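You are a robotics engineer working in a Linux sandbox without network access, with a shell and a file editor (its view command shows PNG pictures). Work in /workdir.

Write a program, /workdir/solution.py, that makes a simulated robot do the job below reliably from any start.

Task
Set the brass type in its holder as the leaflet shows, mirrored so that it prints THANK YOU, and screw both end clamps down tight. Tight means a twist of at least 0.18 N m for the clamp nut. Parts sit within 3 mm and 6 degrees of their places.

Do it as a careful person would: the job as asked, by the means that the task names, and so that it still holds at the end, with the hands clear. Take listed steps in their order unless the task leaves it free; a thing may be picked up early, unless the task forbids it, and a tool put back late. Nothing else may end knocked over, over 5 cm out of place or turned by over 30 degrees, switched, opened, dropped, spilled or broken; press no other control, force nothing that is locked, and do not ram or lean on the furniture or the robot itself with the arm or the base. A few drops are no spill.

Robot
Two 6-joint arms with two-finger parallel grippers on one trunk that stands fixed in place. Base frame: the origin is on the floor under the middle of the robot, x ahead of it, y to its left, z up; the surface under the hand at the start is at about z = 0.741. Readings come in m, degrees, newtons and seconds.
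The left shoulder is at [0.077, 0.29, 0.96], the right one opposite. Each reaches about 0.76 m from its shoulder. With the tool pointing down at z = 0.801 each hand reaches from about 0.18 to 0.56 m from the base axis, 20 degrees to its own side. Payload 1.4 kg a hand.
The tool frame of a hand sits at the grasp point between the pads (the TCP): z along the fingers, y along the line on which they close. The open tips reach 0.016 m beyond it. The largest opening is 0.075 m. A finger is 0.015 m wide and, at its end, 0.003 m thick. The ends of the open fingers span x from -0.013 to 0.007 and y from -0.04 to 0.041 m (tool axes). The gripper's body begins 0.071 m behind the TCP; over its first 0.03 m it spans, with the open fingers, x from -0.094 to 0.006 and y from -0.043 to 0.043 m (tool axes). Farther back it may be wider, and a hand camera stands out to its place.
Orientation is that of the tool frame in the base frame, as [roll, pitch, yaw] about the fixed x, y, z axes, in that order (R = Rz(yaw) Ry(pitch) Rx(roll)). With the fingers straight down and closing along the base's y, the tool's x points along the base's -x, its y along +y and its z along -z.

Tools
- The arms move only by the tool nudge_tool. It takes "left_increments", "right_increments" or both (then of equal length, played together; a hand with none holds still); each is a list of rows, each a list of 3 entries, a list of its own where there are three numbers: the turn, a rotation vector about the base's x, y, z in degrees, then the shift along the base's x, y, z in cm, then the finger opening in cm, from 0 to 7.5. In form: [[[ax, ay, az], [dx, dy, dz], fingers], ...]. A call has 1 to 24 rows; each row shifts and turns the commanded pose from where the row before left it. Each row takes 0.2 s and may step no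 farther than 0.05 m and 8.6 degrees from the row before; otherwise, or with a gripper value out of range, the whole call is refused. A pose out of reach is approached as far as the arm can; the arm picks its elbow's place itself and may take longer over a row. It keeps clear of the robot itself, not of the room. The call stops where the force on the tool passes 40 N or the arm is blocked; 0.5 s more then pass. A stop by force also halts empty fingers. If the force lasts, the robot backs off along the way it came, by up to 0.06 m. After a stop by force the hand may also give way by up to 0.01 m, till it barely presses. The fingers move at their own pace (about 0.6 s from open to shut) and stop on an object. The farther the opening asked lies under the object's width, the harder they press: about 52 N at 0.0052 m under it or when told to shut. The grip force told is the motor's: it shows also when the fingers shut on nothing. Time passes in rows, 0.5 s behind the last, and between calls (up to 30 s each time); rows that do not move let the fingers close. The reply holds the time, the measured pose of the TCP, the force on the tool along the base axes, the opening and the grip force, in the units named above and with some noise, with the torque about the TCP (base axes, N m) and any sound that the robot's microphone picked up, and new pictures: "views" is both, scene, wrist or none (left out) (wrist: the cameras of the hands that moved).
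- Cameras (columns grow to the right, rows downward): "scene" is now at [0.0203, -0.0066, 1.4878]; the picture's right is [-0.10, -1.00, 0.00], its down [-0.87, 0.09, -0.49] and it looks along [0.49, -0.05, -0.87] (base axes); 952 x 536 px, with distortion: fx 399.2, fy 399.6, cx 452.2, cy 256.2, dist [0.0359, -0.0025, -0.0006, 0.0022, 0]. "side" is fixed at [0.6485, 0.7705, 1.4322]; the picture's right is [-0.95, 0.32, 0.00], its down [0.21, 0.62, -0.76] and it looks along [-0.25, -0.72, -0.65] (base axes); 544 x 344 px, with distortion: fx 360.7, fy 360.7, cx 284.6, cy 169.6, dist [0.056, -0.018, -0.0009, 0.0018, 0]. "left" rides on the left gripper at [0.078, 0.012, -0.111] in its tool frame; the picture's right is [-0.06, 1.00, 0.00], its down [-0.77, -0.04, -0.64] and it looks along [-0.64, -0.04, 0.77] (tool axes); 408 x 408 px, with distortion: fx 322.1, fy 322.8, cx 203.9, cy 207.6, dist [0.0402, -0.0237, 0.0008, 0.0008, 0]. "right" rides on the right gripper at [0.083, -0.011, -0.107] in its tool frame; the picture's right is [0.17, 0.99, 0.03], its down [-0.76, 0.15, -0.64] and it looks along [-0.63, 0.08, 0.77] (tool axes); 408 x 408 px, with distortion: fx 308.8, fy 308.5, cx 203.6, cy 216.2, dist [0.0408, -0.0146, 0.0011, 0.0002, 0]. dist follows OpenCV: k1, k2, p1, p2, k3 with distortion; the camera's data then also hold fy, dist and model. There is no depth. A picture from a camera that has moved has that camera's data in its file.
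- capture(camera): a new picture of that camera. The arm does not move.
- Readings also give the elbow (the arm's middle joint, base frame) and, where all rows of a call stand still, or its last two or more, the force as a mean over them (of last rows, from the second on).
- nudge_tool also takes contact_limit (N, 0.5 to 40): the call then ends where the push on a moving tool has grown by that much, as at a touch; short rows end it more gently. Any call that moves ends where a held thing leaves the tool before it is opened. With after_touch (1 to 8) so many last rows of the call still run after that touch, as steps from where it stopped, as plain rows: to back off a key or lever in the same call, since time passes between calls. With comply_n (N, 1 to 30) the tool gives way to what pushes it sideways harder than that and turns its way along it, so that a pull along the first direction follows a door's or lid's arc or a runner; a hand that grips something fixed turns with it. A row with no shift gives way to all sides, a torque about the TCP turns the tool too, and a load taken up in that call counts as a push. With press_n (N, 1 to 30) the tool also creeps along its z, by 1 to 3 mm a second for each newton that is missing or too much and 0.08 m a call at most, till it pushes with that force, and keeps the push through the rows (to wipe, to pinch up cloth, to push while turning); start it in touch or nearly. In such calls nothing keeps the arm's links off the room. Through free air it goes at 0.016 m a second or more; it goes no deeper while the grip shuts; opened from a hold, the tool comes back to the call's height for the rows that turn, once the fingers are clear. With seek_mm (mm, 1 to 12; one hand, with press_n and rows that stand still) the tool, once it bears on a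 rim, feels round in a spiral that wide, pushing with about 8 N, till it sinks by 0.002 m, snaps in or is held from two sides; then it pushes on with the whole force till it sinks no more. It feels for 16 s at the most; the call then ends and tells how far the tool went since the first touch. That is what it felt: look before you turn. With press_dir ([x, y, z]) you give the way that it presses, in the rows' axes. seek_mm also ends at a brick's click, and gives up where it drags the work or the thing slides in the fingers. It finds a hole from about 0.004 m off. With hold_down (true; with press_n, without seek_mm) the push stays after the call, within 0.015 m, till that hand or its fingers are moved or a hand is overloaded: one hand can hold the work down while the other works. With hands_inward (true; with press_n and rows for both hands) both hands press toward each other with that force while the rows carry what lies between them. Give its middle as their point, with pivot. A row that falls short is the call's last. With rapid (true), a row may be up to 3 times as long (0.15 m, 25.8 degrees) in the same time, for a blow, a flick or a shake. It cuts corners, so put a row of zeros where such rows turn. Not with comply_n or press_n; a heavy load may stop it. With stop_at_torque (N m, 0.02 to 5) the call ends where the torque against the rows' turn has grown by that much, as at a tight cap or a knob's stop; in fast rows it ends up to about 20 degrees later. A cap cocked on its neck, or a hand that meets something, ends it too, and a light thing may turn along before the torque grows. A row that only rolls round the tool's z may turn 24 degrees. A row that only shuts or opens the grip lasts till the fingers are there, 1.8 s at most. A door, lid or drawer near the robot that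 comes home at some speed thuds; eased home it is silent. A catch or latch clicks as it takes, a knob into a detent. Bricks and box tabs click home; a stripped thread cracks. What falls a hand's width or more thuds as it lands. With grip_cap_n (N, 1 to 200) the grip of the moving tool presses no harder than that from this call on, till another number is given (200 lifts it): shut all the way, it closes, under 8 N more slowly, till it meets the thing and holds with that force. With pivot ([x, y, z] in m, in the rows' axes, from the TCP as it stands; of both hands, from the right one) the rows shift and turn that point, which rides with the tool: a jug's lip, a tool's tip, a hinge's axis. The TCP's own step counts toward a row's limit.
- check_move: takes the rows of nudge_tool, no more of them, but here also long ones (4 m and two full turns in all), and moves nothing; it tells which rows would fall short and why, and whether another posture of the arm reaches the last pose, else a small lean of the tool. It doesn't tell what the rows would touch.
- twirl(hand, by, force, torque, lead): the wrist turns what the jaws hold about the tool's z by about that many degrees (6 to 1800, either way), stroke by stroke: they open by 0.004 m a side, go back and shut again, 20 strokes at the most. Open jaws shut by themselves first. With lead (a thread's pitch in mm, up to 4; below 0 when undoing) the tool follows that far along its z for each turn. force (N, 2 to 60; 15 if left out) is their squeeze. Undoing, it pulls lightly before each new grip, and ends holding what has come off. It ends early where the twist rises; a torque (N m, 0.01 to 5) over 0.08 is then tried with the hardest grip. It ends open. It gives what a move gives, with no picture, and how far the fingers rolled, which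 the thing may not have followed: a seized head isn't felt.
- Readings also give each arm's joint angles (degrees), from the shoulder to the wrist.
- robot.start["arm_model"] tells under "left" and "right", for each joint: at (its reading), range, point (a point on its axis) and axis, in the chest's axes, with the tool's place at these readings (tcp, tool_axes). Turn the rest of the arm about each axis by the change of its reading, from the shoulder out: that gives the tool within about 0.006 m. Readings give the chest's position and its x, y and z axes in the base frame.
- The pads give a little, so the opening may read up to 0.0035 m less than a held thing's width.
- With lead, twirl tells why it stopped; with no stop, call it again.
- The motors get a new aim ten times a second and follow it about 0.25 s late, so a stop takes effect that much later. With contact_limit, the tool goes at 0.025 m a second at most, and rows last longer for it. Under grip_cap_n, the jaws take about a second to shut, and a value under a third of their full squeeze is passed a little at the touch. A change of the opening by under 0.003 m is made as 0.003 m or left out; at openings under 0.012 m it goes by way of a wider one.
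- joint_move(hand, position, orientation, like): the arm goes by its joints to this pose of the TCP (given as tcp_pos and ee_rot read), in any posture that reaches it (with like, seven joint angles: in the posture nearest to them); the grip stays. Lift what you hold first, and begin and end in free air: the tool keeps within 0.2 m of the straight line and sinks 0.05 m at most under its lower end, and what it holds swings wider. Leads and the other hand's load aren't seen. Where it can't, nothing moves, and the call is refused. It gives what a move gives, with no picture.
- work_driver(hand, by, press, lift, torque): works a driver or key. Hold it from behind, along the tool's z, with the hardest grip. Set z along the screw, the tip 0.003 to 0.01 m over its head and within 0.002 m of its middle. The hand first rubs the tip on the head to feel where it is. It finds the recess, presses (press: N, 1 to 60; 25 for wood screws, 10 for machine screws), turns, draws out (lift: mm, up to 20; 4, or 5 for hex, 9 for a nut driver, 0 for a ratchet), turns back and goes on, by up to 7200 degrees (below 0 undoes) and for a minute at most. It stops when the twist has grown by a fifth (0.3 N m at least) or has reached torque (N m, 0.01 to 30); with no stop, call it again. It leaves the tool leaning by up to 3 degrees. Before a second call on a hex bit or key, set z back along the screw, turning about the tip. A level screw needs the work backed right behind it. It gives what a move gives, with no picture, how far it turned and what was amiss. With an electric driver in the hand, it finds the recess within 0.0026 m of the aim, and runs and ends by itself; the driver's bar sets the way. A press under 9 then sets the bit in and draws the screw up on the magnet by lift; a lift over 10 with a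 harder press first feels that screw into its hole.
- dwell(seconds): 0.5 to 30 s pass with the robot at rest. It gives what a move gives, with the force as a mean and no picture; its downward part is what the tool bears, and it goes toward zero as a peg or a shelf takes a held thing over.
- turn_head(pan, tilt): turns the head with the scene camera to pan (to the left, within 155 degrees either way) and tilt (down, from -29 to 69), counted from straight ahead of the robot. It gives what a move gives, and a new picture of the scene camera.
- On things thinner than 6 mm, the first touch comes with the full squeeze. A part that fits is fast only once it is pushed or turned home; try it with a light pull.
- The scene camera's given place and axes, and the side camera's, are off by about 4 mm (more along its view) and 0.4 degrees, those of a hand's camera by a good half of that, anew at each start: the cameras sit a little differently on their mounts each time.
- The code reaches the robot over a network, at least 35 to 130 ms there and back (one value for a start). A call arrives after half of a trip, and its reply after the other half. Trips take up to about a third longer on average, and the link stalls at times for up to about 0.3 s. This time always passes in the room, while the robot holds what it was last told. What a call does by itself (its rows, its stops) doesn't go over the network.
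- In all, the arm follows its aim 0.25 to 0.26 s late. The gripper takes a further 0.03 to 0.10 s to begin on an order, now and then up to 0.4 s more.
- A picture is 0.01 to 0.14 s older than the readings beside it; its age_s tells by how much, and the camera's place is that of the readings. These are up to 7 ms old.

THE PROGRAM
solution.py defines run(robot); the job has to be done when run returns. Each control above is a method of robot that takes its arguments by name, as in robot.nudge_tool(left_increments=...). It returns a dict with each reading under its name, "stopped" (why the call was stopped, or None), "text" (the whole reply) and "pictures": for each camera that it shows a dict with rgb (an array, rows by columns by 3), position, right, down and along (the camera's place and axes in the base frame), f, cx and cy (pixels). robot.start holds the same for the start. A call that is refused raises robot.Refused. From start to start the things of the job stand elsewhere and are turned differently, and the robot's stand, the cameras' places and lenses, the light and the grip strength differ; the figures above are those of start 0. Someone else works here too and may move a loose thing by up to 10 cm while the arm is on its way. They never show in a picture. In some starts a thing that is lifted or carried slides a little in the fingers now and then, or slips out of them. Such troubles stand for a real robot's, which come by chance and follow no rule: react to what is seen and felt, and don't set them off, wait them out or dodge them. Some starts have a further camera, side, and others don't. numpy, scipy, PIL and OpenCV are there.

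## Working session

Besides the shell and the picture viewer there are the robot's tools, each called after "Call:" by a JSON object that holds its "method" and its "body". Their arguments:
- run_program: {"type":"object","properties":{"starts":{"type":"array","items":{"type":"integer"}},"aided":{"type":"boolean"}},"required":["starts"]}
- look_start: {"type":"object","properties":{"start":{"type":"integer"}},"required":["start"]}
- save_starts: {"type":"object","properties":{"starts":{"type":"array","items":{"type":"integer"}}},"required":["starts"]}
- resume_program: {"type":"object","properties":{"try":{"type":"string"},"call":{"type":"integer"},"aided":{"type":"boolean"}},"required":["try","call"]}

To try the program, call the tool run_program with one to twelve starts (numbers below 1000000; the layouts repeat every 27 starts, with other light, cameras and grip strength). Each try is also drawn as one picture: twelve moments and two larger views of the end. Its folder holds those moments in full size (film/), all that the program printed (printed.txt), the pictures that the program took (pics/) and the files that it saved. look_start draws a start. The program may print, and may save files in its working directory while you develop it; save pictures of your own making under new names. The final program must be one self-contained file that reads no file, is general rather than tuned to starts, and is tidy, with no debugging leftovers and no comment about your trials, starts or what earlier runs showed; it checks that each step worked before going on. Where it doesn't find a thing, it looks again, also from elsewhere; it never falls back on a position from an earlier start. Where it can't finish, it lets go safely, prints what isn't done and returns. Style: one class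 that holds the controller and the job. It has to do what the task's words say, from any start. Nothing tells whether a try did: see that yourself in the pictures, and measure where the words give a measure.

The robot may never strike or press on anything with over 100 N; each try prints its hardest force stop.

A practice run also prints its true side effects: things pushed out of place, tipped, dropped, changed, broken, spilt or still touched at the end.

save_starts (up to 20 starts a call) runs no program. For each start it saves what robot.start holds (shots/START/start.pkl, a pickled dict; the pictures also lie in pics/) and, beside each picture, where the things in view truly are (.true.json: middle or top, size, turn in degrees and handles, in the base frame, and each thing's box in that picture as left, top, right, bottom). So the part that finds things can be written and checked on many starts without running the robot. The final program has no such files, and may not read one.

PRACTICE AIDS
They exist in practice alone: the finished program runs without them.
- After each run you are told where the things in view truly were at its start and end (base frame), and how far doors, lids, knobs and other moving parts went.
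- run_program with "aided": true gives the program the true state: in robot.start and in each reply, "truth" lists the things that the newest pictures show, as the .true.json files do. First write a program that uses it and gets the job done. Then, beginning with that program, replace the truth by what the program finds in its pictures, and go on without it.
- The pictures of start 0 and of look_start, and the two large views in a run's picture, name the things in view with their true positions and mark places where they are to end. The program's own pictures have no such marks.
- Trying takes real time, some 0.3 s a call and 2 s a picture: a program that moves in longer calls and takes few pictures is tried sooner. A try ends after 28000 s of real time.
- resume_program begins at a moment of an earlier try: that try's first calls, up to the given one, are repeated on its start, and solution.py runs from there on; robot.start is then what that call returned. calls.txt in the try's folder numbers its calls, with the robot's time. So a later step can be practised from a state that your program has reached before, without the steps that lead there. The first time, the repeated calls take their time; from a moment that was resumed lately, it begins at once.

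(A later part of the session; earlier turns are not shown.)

```bash
cd /workdir && cat runs/022_start2/notes.txt | cut -d']' -f2
```

```text
  0.4  0.7 -0.8 -1.0 -1.1 -0.4  1.7  1.5 -0.5  0.9 -0.7
  0.0  0.1  0.1  0.9  0.8  0.8 -0.7 -0.4 -0.2 -0.3 -0.3
 13.3 12.9 11.1  8.9  7.2  5.3  4.6  2.8  0.4  0.4 -3.0
 0.42
 -0.0  0.8  0.2 -0.2  0.2 -0.3 -1.0 -0.4 -1.1 -1.1 -0.5 -0.5
 -0.3 -0.4 -0.4 -0.4 -0.3 -0.3  0.7  0.2  0.0  0.0 -0.0  0.0
 13.2 12.1 10.3  9.0  7.6  6.3  3.6  3.1  0.8  0.1 -1.8 -3.7
 0.46
  0.2 -0.6 -1.3 -1.6 -1.8 -2.6 -2.6 -1.6 -1.6 -2.2
  1.3  1.4  0.1  0.2  0.3  0.1  0.1  0.4  0.1  0.3
 13.1 11.0  7.8  6.6  5.0  2.3  1.5  0.3 -1.8 -4.1
 0.41
  0.6 -1.6 -2.0 -2.2 -2.6 -2.3 -2.3 -2.0 -0.9
 -0.3  0.6  0.2  0.2  0.2  0.2  0.1  0.0 -0.3
 12.8  6.9  6.1  5.2  3.1  2.1 -0.1 -1.5 -2.5
 0.47
 -0.1  0.2 -0.3 -0.7 -0.6 -0.3 -0.6  0.9  1.3  0.4  0.2
  1.1  1.0  0.7  0.4  0.5  0.4  0.5 -0.3 -0.3 -0.2 -0.3
 11.6 10.4  8.5  7.0  5.5  4.8  2.7  2.0 -0.0 -1.2 -3.3
 0.4
 -0.6 -0.2 -1.1  0.8  0.9 -0.9  0.0 -0.5 -0.5  0.8 -0.7
  1.4  1.1 -0.4 -0.1 -0.2 -0.3 -0.4 -0.4 -0.5 -0.4 -0.4
 12.2 10.4  8.1  7.4  6.9  4.0  3.4  2.4 -0.2 -0.4 -3.0
 0.44
 -1.5 -0.3 -0.4 -0.1  0.4  0.1 -0.1  0.1 -0.1 -0.0  0.7
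  0.4 -0.2 -0.2 -0.3 -0.0 -0.4  0.0 -0.0 -0.0 -0.0 -0.1
  6.8  6.3  6.2  4.2  3.7  2.6  1.3  1.1 -1.6 -1.7 -3.3
 0.52
  1.1  0.4 -0.1 -0.1  0.1  0.2 -1.2 -1.0 -1.1 -0.2  0.7
 -0.9 -0.9 -0.9 -0.3 -0.3 -0.3 -0.2 -0.2 -0.2 -0.2 -0.4
 13.0 10.3  9.3  7.7  6.6  5.4  2.6  1.5 -0.5 -2.0 -2.4
 0.41
```

```bash
cd /workdir; ls; ls src dev; wc -l src/*; cat src/10_geometry.py src/50_settings.py
```

```text
dev
pics
runs
shots
solution.py
src
start0
dev:
build.py
core.py
e1.py
e2.py
e3.py
e4.py
e5.py
e6.py
exp_arm.py
exp_head.py
finger.pkl
fit_finger.py
fit_holder.py
ikfit.py
ikfit2.py
ikfit3.py
lib.py
logger.py
meas.pkl
meas2.pkl
mont.py
plot.py
show.py
t_armfit.py
t_armfit2.py
t_armfit3.py
t_dbg.py
t_dims.py
t_hand.py
t_hold.py
t_hold2.py
t_hold3.py
t_hold4.py
t_ik.py
t_lag.py
t_lag2.py
t_meas.py
t_parts.py
t_plan.py
t_play.py
t_plot.py
t_prof.py
t_refit.py
t_replay.py
t_scene.py
t_var.py

src:
10_geometry.py
20_shapes.py
25_grasp.py
30_vision.py
35_bench.py
40_arm.py
50_settings.py
60_control.py
62_move.py
64_look.py
66_plan.py
68_job.py
90_run.py
  124 src/10_geometry.py
  131 src/20_shapes.py
   86 src/25_grasp.py
  237 src/30_vision.py
   91 src/35_bench.py
  179 src/40_arm.py
   28 src/50_settings.py
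   83 src/60_control.py
  118 src/62_move.py
  201 src/64_look.py
   62 src/66_plan.py
  134 src/68_job.py
    4 src/90_run.py
 1478 total
"""Sets the brass type of THANK YOU in its holder and screws both end clamps down.

Lengths are in metres and angles in radians; a pose is a 4 x 4 matrix. The holder's frame has
x along the row to the right, y away from the red stripe and z up from the top of the plate.
A part's frame stands on its foot and is parallel to the holder's once the part is in place.
"""
import itertools
from types import SimpleNamespace as Record

import cv2
import numpy as np
from scipy.ndimage import gaussian_filter1d
from scipy.spatial import ConvexHull
from scipy.spatial.transform import Rotation

MM = 0.001
DEG = np.pi / 180
EX, EY, EZ = np.eye(3)


# ---------------------------------------------------------------- geometry

def rotation(vector):
    return cv2.Rodrigues(np.asarray(vector, float))[0]


def rotation_vector(matrix):
    skew = (matrix - matrix.T)[[2, 0, 1], [1, 2, 0]] / 2
    if np.trace(matrix) < -0.9:
        return Rotation.from_matrix(matrix).as_rotvec()
    return skew / np.sinc(np.arctan2(np.linalg.norm(skew), (np.trace(matrix) - 1) / 2) / np.pi)


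def pose(position=(0, 0, 0), axes=np.eye(3)):
    result = np.eye(4)
    result[:3, :3] = axes
    result[:3, 3] = position
    return result


def upright(position, yaw):
    return pose(position, rotation(yaw * EZ))


def inverse(frame):
    return pose(-frame[:3, 3] @ frame[:3, :3], frame[:3, :3].T)


def apply(frame, points):
    return np.asarray(points) @ frame[:3, :3].T + frame[:3, 3]


def screw(vector):
    """The pose for three shifts followed by a rotation vector."""
    return pose(vector[:3], rotation(vector[3:]))


def between(first, second):
    """The shift and turn that lead from the first pose to the second, in the first one's axes."""
    step = inverse(first) @ second
    return np.r_[step[:3, 3], rotation_vector(step[:3, :3])]


def shifted(frame, shift):
    return pose(frame[:3, 3] + shift, frame[:3, :3])


def turned(frame, vector, pivot):
    turn = rotation(vector)
    return pose(pivot + turn @ (frame[:3, 3] - pivot), turn @ frame[:3, :3])


def wrap(angle, period=2 * np.pi):
    return (angle + period / 2) % period - period / 2


def yaw_of(frame):
    return np.arctan2(frame[1, 0] - frame[0, 1], frame[0, 0] + frame[1, 1])


def tilt_of(frame):
    return np.arccos(np.clip(frame[2, 2], -1, 1))


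def unit(vectors):
    return vectors / np.maximum(np.linalg.norm(vectors, axis=-1, keepdims=True), 1e-12)


def tool_axes(heading, lean):
    """Fingers down with the camera looking along heading, then leant forward about their closing line."""
    return rotation(heading * EZ) @ rotation(-lean * EY) @ np.diag([-1.0, 1.0, -1.0])


def corners(xs, ys, zs):
    return np.array(list(itertools.product(xs, ys, zs)), float)


def solid(points):
    """The bounding planes of the convex hull of the points."""
    return np.unique(ConvexHull(points).equations.round(9), axis=0)


def clearance(points, planes):
    return (points @ planes[:, :3].T + planes[:, 3]).max(-1)


def hidden(eye, points, planes, margin):
    """Whether the lines from the eye to the points pass through a solid grown by the margin."""
    start = planes[:, :3] @ eye + planes[:, 3] - margin
    end = points @ planes[:, :3].T + planes[:, 3] - margin
    cross = start / np.where(np.abs(start - end) < 1e-12, 1e-12, start - end)
    enter = np.where(start > 0, np.where(end > 0, 2, cross), 0).max(-1)
    leave = np.where((start <= 0) & (end > 0), cross, 1).min(-1)
    return enter < leave


def arc(x, y, radius, first=0, last=345, count=24):
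    angles = np.linspace(first, last, count) * DEG
    return [(x + radius * np.cos(a), y + radius * np.sin(a)) for a in angles]


def rectangle(left, right, near, far):
    return [(left, near), (right, near), (right, far), (left, far)]



# ---------------------------------------------------------------- settings

FULL_OPENING = 75 * MM
TRAVEL_HEIGHT = 85 * MM
# How far each joint's command must lead it while it turns up and while it turns down.
FRICTION_LAG = np.array([[0.44, 0.5, 0.2, 0.1, 0.4, 0.3], [-0.44, -0.8, -0.2, -0.1, -0.4, -0.3]]) * DEG
MOUNT_SPREAD = np.diag([2 * MM, 2 * MM, 3 * MM, 0.12 * DEG, 0.12 * DEG, 0.12 * DEG]) ** 2
HEAD_DIRECTIONS = ((0, 58), (18, 52), (-18, 52), (0, 68))
STOCK = (*ROW, "clamp", "clamp", "nut", "nut")
STAGES = ((0.33, 0), (0.39, 0.2), (0.39, -0.2))
# How far a part may shift and turn in the fingers unnoticed, in the tool's axes.
GRIP_SIGMA = np.array([1.2 * MM, 0.15 * MM, 1.2 * MM, 0.4 * DEG, 3 * DEG, 0.4 * DEG])


def leaflet():
    """The steps in their order: the part, its seat on the holder, the height of the rim it must pass and its way in."""
    def fastening(side, way_in):
        seat = upright(side * STUD_PLACE * EX, 0 if side > 0 else np.pi)
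        return [Record(name="clamp", seat=seat, rim=STUD_HEIGHT, way_in=way_in),
                Record(name="nut", seat=shifted(seat, CLAMP_HEIGHT * EZ), rim=STUD_HEIGHT - CLAMP_HEIGHT, way_in=0)]

    steps, edge = fastening(1, 0), STUD_PLACE - CLAMP_NOSE - 0.1 * MM
    for name in ROW:
        edge -= TYPE_WIDTH[name] + 0.26 * MM
        steps.append(Record(name=name, seat=pose((edge + TYPE_WIDTH[name] / 2) * EX), rim=RAIL_HEIGHT, way_in=4 * MM))
    return steps + fastening(-1, 3 * MM)
```

```bash
cd /workdir; cat src/40_arm.py src/60_control.py src/62_move.py
```

```text
# ---------------------------------------------------------------- arm kinematics

MOVING_JOINTS = [0, 1, 3, 4, 5, 6]
# What is unknown about an arm: its stand's shift and tilt, and each joint's offset and passing play.
STAND, OFFSET, PLAY = slice(0, 5), slice(5, 11), slice(11, 17)
PLAY_SIZE = np.array([0.12, 0.08, 0.08, 0.14, 0.16, 0.12]) * DEG
ARM_SIGMA = np.r_[np.array([10, 4, 10]) * MM, np.array([0.6, 1.6, 0.6, 2, 2, 4.5, 1.6, 2.5]) * DEG, PLAY_SIZE]
BACKLASH = np.array([0.19, 0, 0, 0, 0, 0]) * DEG


def make_chain(model, chest):
    """An arm's six joints in the base frame; the axes of the last two meet at the wrist."""
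    def rows(key):
        return np.array(model[key], float)[MOVING_JOINTS]

    points, axes = apply(chest, rows("point")), unit(rows("axis")) @ chest[:3, :3].T
    tool = chest @ pose(model["tcp"], Rotation.from_matrix(np.transpose(model["tool_axes"])).as_matrix())
    return Record(zero=rows("at") * DEG, limits=rows("range") * DEG, points=points, axes=axes, tool=tool,
                  wrist=points[5] + axes[5] * (axes[5] @ (points[4] - points[5])))


def forward(chain, joints):
    frame = chain.tool
    for axis, point, angle in zip(chain.axes[::-1], chain.points[::-1], (joints - chain.zero)[::-1]):
        frame = turned(frame, axis * angle, point)
    return frame


def angle_about(axis, first, second):
    sine = axis @ (first[[1, 2, 0]] * second[[2, 0, 1]] - first[[2, 0, 1]] * second[[1, 2, 0]])
    return np.arctan2(sine, first @ second - (first @ axis) * (second @ axis))


def solve_joints(chain, tool):
    """The joint angles, elbow up, that give the tool's pose; None beyond the stretched arm."""
    axes, points, normal = chain.axes, chain.points, chain.axes[1]
    motion = tool @ inverse(chain.tool)
    swing = angle_about(axes[0], chain.wrist - points[0], apply(motion, chain.wrist) - points[0])
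    motion = turned(motion, -swing * axes[0], points[0])
    turn = motion[:3, :3]
    pitch = angle_about(normal, axes[5], turn @ axes[5])
    turn = rotation(-pitch * normal) @ turn
    side = angle_about(axes[4], axes[5], turn @ axes[5])
    roll = angle_about(axes[5], axes[4], rotation(-side * axes[4]) @ turn @ axes[4])
    span = apply(motion, chain.wrist) - rotation(pitch * normal) @ (chain.wrist - points[3]) - points[1]
    upper, fore = points[2] - points[1], points[3] - points[2]
    cosine = (span @ span - upper @ upper - fore @ fore) / (2 * np.linalg.norm(upper) * np.linalg.norm(fore))
    if abs(cosine) >= 1:
        return None
    elbow = np.arccos(cosine) - angle_about(normal, upper, fore)
    shoulder = angle_about(normal, upper + rotation(elbow * normal) @ fore, span)
    return wrap(chain.zero + [swing, shoulder, elbow, pitch - shoulder - elbow, side, roll])


def freedom(chain, joints):
    """The least angle by which the joints could still turn before a limit or the stretched elbow."""
    if joints is None:
        return -1.0
    return min((joints - chain.limits[:, 0]).min(), (chain.limits[:, 1] - joints).min(), (joints[2] - 20 * DEG) / 2)


def mismatch(tool, target):
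    """The shift and turn from the tool to the target in base axes."""
    return np.r_[target[:3, 3] - tool[:3, 3], rotation_vector(target[:3, :3] @ tool[:3, :3].T)]


def slopes_at(chain, joints, point):
    """How a point of the tool shifts, and the tool turns, with each joint."""
    tool = forward(chain, joints) @ pose(point)
    return np.transpose([mismatch(tool, forward(chain, joints + step) @ pose(point)) for step in 1e-5 * np.eye(6)]) / 1e-5


def polar_pose(chain, polar):
    """The tool's pose from its bearing and distance from the arm's stand, height, relative heading and lean."""
    bearing, reach, height, heading, lean = polar
    x, y = chain.points[0, :2] + reach * np.array([np.cos(bearing), np.sin(bearing)])
    return pose((x, y, height), tool_axes(bearing + heading, lean))


def polar_of(chain, tool):
    x, y = tool[:2, 3] - chain.points[0, :2]
    bearing, heading = np.arctan2(y, x), np.arctan2(-tool[0, 1], tool[1, 1])
    return np.array([bearing, np.hypot(x, y), tool[2, 3], wrap(heading - bearing), np.arctan2(-tool[2, 0], -tool[2, 2])])


def eased(chain, path, pace):
    """Joint angles, a row apart, that start and end gently along a path of joint angles."""
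    path = np.array(path)
    tools = [forward(chain, joints) for joints in path]
    steps = np.array([mismatch(*pair) for pair in zip(tools, tools[1:])])
    rows = np.max([np.linalg.norm(steps[:, :3], axis=1) / (34 * MM), np.linalg.norm(steps[:, 3:], axis=1) / (6.8 * DEG),
                   np.abs(np.diff(path, axis=0)).max(1) / (7.5 * DEG)], 0) / pace
    marks = np.r_[0, np.cumsum(rows + 1e-9)]
    ramp = np.arange(1, np.ceil(marks[-1] + 1.6) + 1)
    speeds = np.minimum(ramp, ramp[::-1]).clip(0, 2.5)
    reached = np.cumsum(speeds) / speeds.sum() * marks[-1]
    return list(np.transpose([np.interp(reached, marks, column) for column in path.T]))


def stand_of(chain, errors):
    return pose(chain.points[0]) @ screw(np.r_[errors[STAND], 0]) @ pose(-chain.points[0])


def true_pose(chain, errors, joints):
    """Where the tool truly is at these joint readings."""
    return stand_of(chain, errors) @ forward(chain, joints + errors[OFFSET] + errors[PLAY])


def readings_for(chain, errors, tool):
    """The joint readings at which the tool truly has this pose, or None."""
    joints = solve_joints(chain, inverse(stand_of(chain, errors)) @ tool)
    return None if joints is None else joints - errors[OFFSET] - errors[PLAY]


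# ---------------------------------------------------------------- the running estimate of everything unknown

def add_unknowns(belief, mean, sigma):
    """Adds independent unknowns to the estimate and gives their slots."""
    slots = len(belief.mean) + np.arange(len(mean))
    belief.mean, belief.spread = np.pad(belief.mean, (0, len(mean))), np.pad(belief.spread, (0, len(mean)))
    reset_unknowns(belief, slots, mean, sigma)
    return slots


def reset_unknowns(belief, slots, mean, sigma):
    fade_unknowns(belief, slots, np.zeros(len(slots)), sigma)
    belief.mean[slots] = mean


def fade_unknowns(belief, slots, kept, sigma):
    """Keeps only a share of what is known on these unknowns, which scatter about zero."""
    belief.mean[slots] *= kept
    belief.spread[slots] *= kept[:, None]
    belief.spread[:, slots] *= kept
    belief.spread[slots, slots] += (1 - kept ** 2) * np.square(sigma)


def linearise(predict, mean, slots):
    """A predicted pose and how it shifts and turns with each of the slots."""
    centre, columns = predict(mean), []
    for slot in slots:
        nudged = mean.copy()
        nudged[slot] += 1e-5
        columns.append(between(centre, predict(nudged)) / 1e-5)
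    return centre, np.transpose(columns)


def foresee(belief, predict, slots):
    """A predicted pose and its covariance."""
    centre, slopes = linearise(predict, belief.mean, slots)
    return centre, slopes @ belief.spread[np.ix_(slots, slots)] @ slopes.T


def assimilate(belief, predict, slots, measured, information, gate=60):
    """Updates the estimate with a measured pose unless that is too far from the predicted one."""
    strengths, directions = np.linalg.eigh((information + information.T) / 2)
    whiten, mean = (directions * np.sqrt(strengths.clip(0))).T, belief.mean
    for _ in range(2):
        centre, slopes = linearise(predict, mean, slots)
        surprise = whiten @ (between(centre, measured) + slopes @ (mean - belief.mean)[slots])
        slopes = whiten @ slopes
        cross = belief.spread[:, slots] @ slopes.T
        inner = np.linalg.inv(slopes @ cross[slots] + np.eye(6))
        mean = belief.mean + cross @ inner @ surprise
    if surprise @ inner @ surprise > gate:
        return False
    spread = belief.spread - cross @ inner @ cross.T
    belief.mean, belief.spread = mean, (spread + spread.T) / 2
    return True


def blunted(fit, shift, turn, depth=0.0):
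    """A fit's information, less what a shape's own faults put in doubt; depth is a share of the distance."""
    floor = np.diag(np.r_[np.full(3, shift), np.broadcast_to(turn, 3)] ** 2)
    eye = depth * inverse(fit.pose)[:3, 3]
    floor[:3, :3] += np.outer(eye, eye)
    return fit.information @ np.linalg.inv(np.eye(6) + floor @ fit.information)


# ---------------------------------------------------------------- the controller and the job

class Setback(Exception):
    """A step that did not work."""


class Typesetter:
    """Moves both arms, keeps the estimate of the bench up to date and does the job step by step."""

    def __init__(self, robot):
        self.robot = robot
        self.belief = Record(mean=np.zeros(0), spread=np.zeros((0, 0)))
        self.arms = [self.make_arm(hand, side) for hand, side in (("left", 1), ("right", -1))]
        self.bench_slot = add_unknowns(self.belief, [0.741], [10 * MM])
        self.head_slots = add_unknowns(self.belief, np.zeros(6), np.r_[3 * MM, 3 * MM, 5 * MM, np.full(3, 0.3 * DEG)])
        self.holder_slots = add_unknowns(self.belief, np.zeros(3), np.ones(3))
        self.parts, self.room = [], None
        self.take_readings(robot.start)

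    def make_arm(self, hand, side):
        start = self.robot.start
        chain = make_chain(start["arm_model"][hand], pose(start["chest position"], np.transpose(start["chest axes"])))
        arm = Record(hand=hand, side=side, chain=chain, slots=add_unknowns(self.belief, 0 * ARM_SIGMA, ARM_SIGMA),
                     joints=chain.zero, command=chain.zero, lag=FRICTION_LAG.copy(), opening=FULL_OPENING, passed=[],
                     mount=None, mount_spread=MOUNT_SPREAD, parked=False, held=None, grip=None, look=None)
        for swing, reach in ((-40, 0.42), (0, 0.35)):
            joints = solve_joints(chain, polar_pose(chain, (side * swing * DEG, reach, 0.8, 0, 0)))
            assimilate(self.belief, lambda mean: true_pose(chain, mean[arm.slots], joints), arm.slots,
                       forward(chain, joints), np.diag([1, 1, 1, 0, 0, 0]) / (7 * MM) ** 2)
        return arm

    # ------------------------------------------------------------ readings and estimates

    def call(self, control, **arguments):
        reply = getattr(self.robot, control)(**arguments)
        self.take_readings(reply)
        return reply

    def take_readings(self, reply):
        for arm in self.arms:
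            if arm.hand + "_tcp_pos" not in reply:
                continue
            arm.reading = pose(reply[arm.hand + "_tcp_pos"],
                               Rotation.from_euler("xyz", reply[arm.hand + "_ee_rot"], degrees=True).as_matrix())
            coarse = np.array(reply[arm.hand + "_joint angles"])[MOVING_JOINTS] * DEG
            motors = solve_joints(arm.chain, arm.reading)
            if motors is None or np.abs(motors - coarse).max() > 0.4 * DEG:
                motors = coarse
            joints = arm.joints
            for passed in (*arm.passed, motors):
                joints = np.clip(joints, passed - BACKLASH, passed + BACKLASH)
            moved = (np.abs(joints - arm.joints) - 0.15 * DEG).clip(0)
            fade_unknowns(self.belief, arm.slots[PLAY], np.exp(-moved / (4 * DEG) - moved.sum() / (60 * DEG)), PLAY_SIZE)
            arm.joints, arm.passed, arm.width = joints, [], reply[arm.hand + "_width"]
            arm.force, arm.torque = np.array(reply[arm.hand + "_force"]), np.array(reply[arm.hand + "_wrist_torque"])

    def tool(self, arm, mean=None):
        return true_pose(arm.chain, (self.belief.mean if mean is None else mean)[arm.slots], arm.joints)

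    def joints_for(self, arm, tool):
        return readings_for(arm.chain, self.belief.mean[arm.slots], tool)

    def bench(self, mean=None):
        return (self.belief.mean if mean is None else mean)[self.bench_slot[0]]

    def standing(self, slots, level, mean=None):
        x, y, yaw = (self.belief.mean if mean is None else mean)[slots]
        return upright((x, y, self.bench(mean) + level), yaw)

    def holder(self, mean=None):
        return self.standing(self.holder_slots, PLATE_THICKNESS, mean)

    def place_of(self, part, mean=None):
        return self.standing(part.slots, part.level, mean)

    def lying(self):
        return [part for part in self.parts if all(part is not arm.held for arm in self.arms)]

    def obstacles(self, but=None):
        return np.vstack([ground_plan("holder", self.holder())]
                         + [ground_plan(part.name, self.place_of(part)) for part in self.lying() if part is not but])

    # ------------------------------------------------------------ moving

    def drive(self, arm, commands, opening=None):
        """Sends one row for each of the joint commands."""
        arm.opening, arm.parked = arm.opening if opening is None else min(opening, FULL_OPENING), False
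        for first in range(0, len(commands), 24):
            batch = commands[first:first + 24]
            tools = [forward(arm.chain, joints) for joints in (arm.command, *batch)]
            steps = [mismatch(*pair) for pair in zip(tools, tools[1:])]
            rows = [[(step[3:] / DEG).tolist(), (100 * step[:3]).tolist(), 100 * arm.opening] for step in steps]
            reply = self.call("nudge_tool", **{arm.hand + "_increments": rows})
            arm.command = arm.joints if reply["stopped"] else batch[-1]
            if reply["stopped"]:
                raise Setback(f"the {arm.hand} arm was stopped: {reply['stopped']}")

    def set_fingers(self, arm, opening):
        self.drive(arm, [arm.command] * 2, opening)

    def follow(self, arm, tools, pace=1.0, opening=None):
        """Leads the tool through the poses, asking as much more of each joint as friction holds it back."""
        path = [self.joints_for(arm, tool) for tool in tools]
        if min(freedom(arm.chain, joints) for joints in path) < 0:
            raise Setback(f"a pose is beyond the {arm.hand} arm's reach")
        commands, strain, reached, run = [], arm.command - arm.joints, arm.joints, np.zeros(6)
        for joints in eased(arm.chain, [arm.joints, *path], pace):
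            step = np.where(np.abs(joints - reached) > 0.12 * DEG, joints - reached, 0)
            strain = np.select([step > 0, step < 0], arm.lag, strain)
            reached, run = reached + step, np.where(step * run < 0, step, run + step)
            commands.append(joints + strain)
        arm.passed = path[:-1]
        self.drive(arm, commands + commands[-1:], opening)
        arm.lag += 0.25 * np.array([run > 3 * DEG, run < -3 * DEG]) * (arm.command - arm.joints - arm.lag).clip(-0.4 * DEG, 0.4 * DEG)

    def glide(self, arm, tool, pace=0.3, opening=None):
        """Moves the tool straight to the pose."""
        start = self.tool(arm)
        step = mismatch(start, tool)
        count = 1 + int(max(np.linalg.norm(step[:3]) / (10 * MM), np.linalg.norm(step[3:]) / (5 * DEG)))
        self.follow(arm, [shifted(turned(start, share * step[3:], start[:3, 3]), share * step[:3])
                          for share in np.arange(1, count + 1) / count], pace, opening)

    def settle(self, arm, tool, tolerance, point=TIP * EZ):
        """Ekes the joints on till a point of the tool is within the (sideways, upright, yaw) tolerance of its aim."""
        for _ in range(10):
            error = mismatch(self.tool(arm) @ pose(point), tool @ pose(point))
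            off = np.array([np.linalg.norm(error[:2]), abs(error[2]), abs(error[5])]) > tolerance
            if not off.any():
                return True
            if np.linalg.norm(error[:3]) > 4 * MM or np.linalg.norm(error[3:5]) > 2 * DEG:
                self.glide(arm, tool)
                continue
            used, change = np.r_[True, True, off[1:]], np.zeros(6)
            rows, joints = np.array([0, 1, 2, 5])[used], np.array([3, 4, 2, 5])[used]
            slopes = slopes_at(arm.chain, arm.joints, point)[np.ix_(rows, joints)]
            change[joints] = np.linalg.lstsq(slopes, error[rows], rcond=None)[0]
            change *= min(1, 1.2 * DEG / np.abs(change).max())
            way, strain = np.sign(change) * (np.abs(change) > 0.04 * DEG), arm.command - arm.joints
            taken_up = way * np.maximum(way * strain, np.maximum(way * arm.lag, 0).max(0))
            command = arm.joints + np.where(way == 0, strain, taken_up + change)
            self.drive(arm, [(arm.command + command) / 2, command])
        return False

    def headroom(self, arm, tool, joints):
        """The hand's distance from the robot's own stand and from the cards, which lean back as they rise."""
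        wrist = true_pose(arm.chain, self.belief.mean[arm.slots], np.r_[joints[:4], 90 * DEG, 0])
        points = np.vstack([apply(tool, hand_skin(arm.mount, 35 * MM)), apply(wrist, WRIST_SKIN)])
        shadows = points - 0.2 * (points[:, 2:] - self.bench()) * EX
        return min(self.room[map_cells(shadows)].min(), points[:, 0].min() - 0.18)

    def route(self, arm, start, end):
        """Poses on an arc about the arm's stand, drawn in as far as it takes to pass the cards."""
        first, last = polar_of(arm.chain, start), polar_of(arm.chain, end)
        shares = np.linspace(0, 1, 3 + int(np.abs((last - first) / [4 * DEG, 0.02, 0.02, 10 * DEG, 6 * DEG]).max()))[1:-1]
        best, widest = None, -1
        for inward in (0, 0.03, 0.06, 0.1, 0.15):
            polars = first + shares[:, None] * (last - first)
            polars[:, 1] -= inward * np.sqrt(np.sin(np.pi * shares))
            tools = [polar_pose(arm.chain, polar) for polar in polars]
            path = [self.joints_for(arm, tool) for tool in tools]
            if min(freedom(arm.chain, joints) for joints in path) < 0:
                continue
            room = min(self.headroom(arm, tool, joints) for tool, joints in zip(tools, path))
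            if room > widest + 3 * MM:
                best, widest = tools, room
            if widest > 20 * MM:
                break
        if widest <= 0:
            raise Setback(f"there is no free way for the {arm.hand} arm")
        return best + [end]

    def raised(self, tool):
        return shifted(tool, max(self.bench() + TRAVEL_HEIGHT - tool[2, 3], 0) * EZ)

    def travel(self, arm, tool, opening=None):
        """Moves the tool up, across and down to the pose."""
        start, end = self.raised(self.tool(arm)), self.raised(tool)
        if start[2, 3] > self.tool(arm)[2, 3] + 15 * MM:
            self.glide(arm, start)
        self.follow(arm, self.route(arm, start, end), 0.7 if arm.held else 1.0, opening)
        if end[2, 3] > tool[2, 3]:
            self.glide(arm, tool)

    def park(self, arm):
        if arm.parked:
            return
        tool = pose((0.3, 0.47 * arm.side, 1.0), tool_axes(30 * DEG * arm.side, 0))
        if self.tool(arm)[2, 3] < tool[2, 3] - 0.06:
            self.travel(arm, tool)
        self.call("joint_move", hand=arm.hand, position=tool[:3, 3].tolist(),
                  orientation=Rotation.from_matrix(tool[:3, :3]).as_euler("xyz", degrees=True).tolist())
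        arm.command, arm.parked = solve_joints(arm.chain, tool), True

    def use(self, arm):
        """Clears the bench for this arm."""
        for other in self.arms:
            if other is not arm:
                self.park(other)
```

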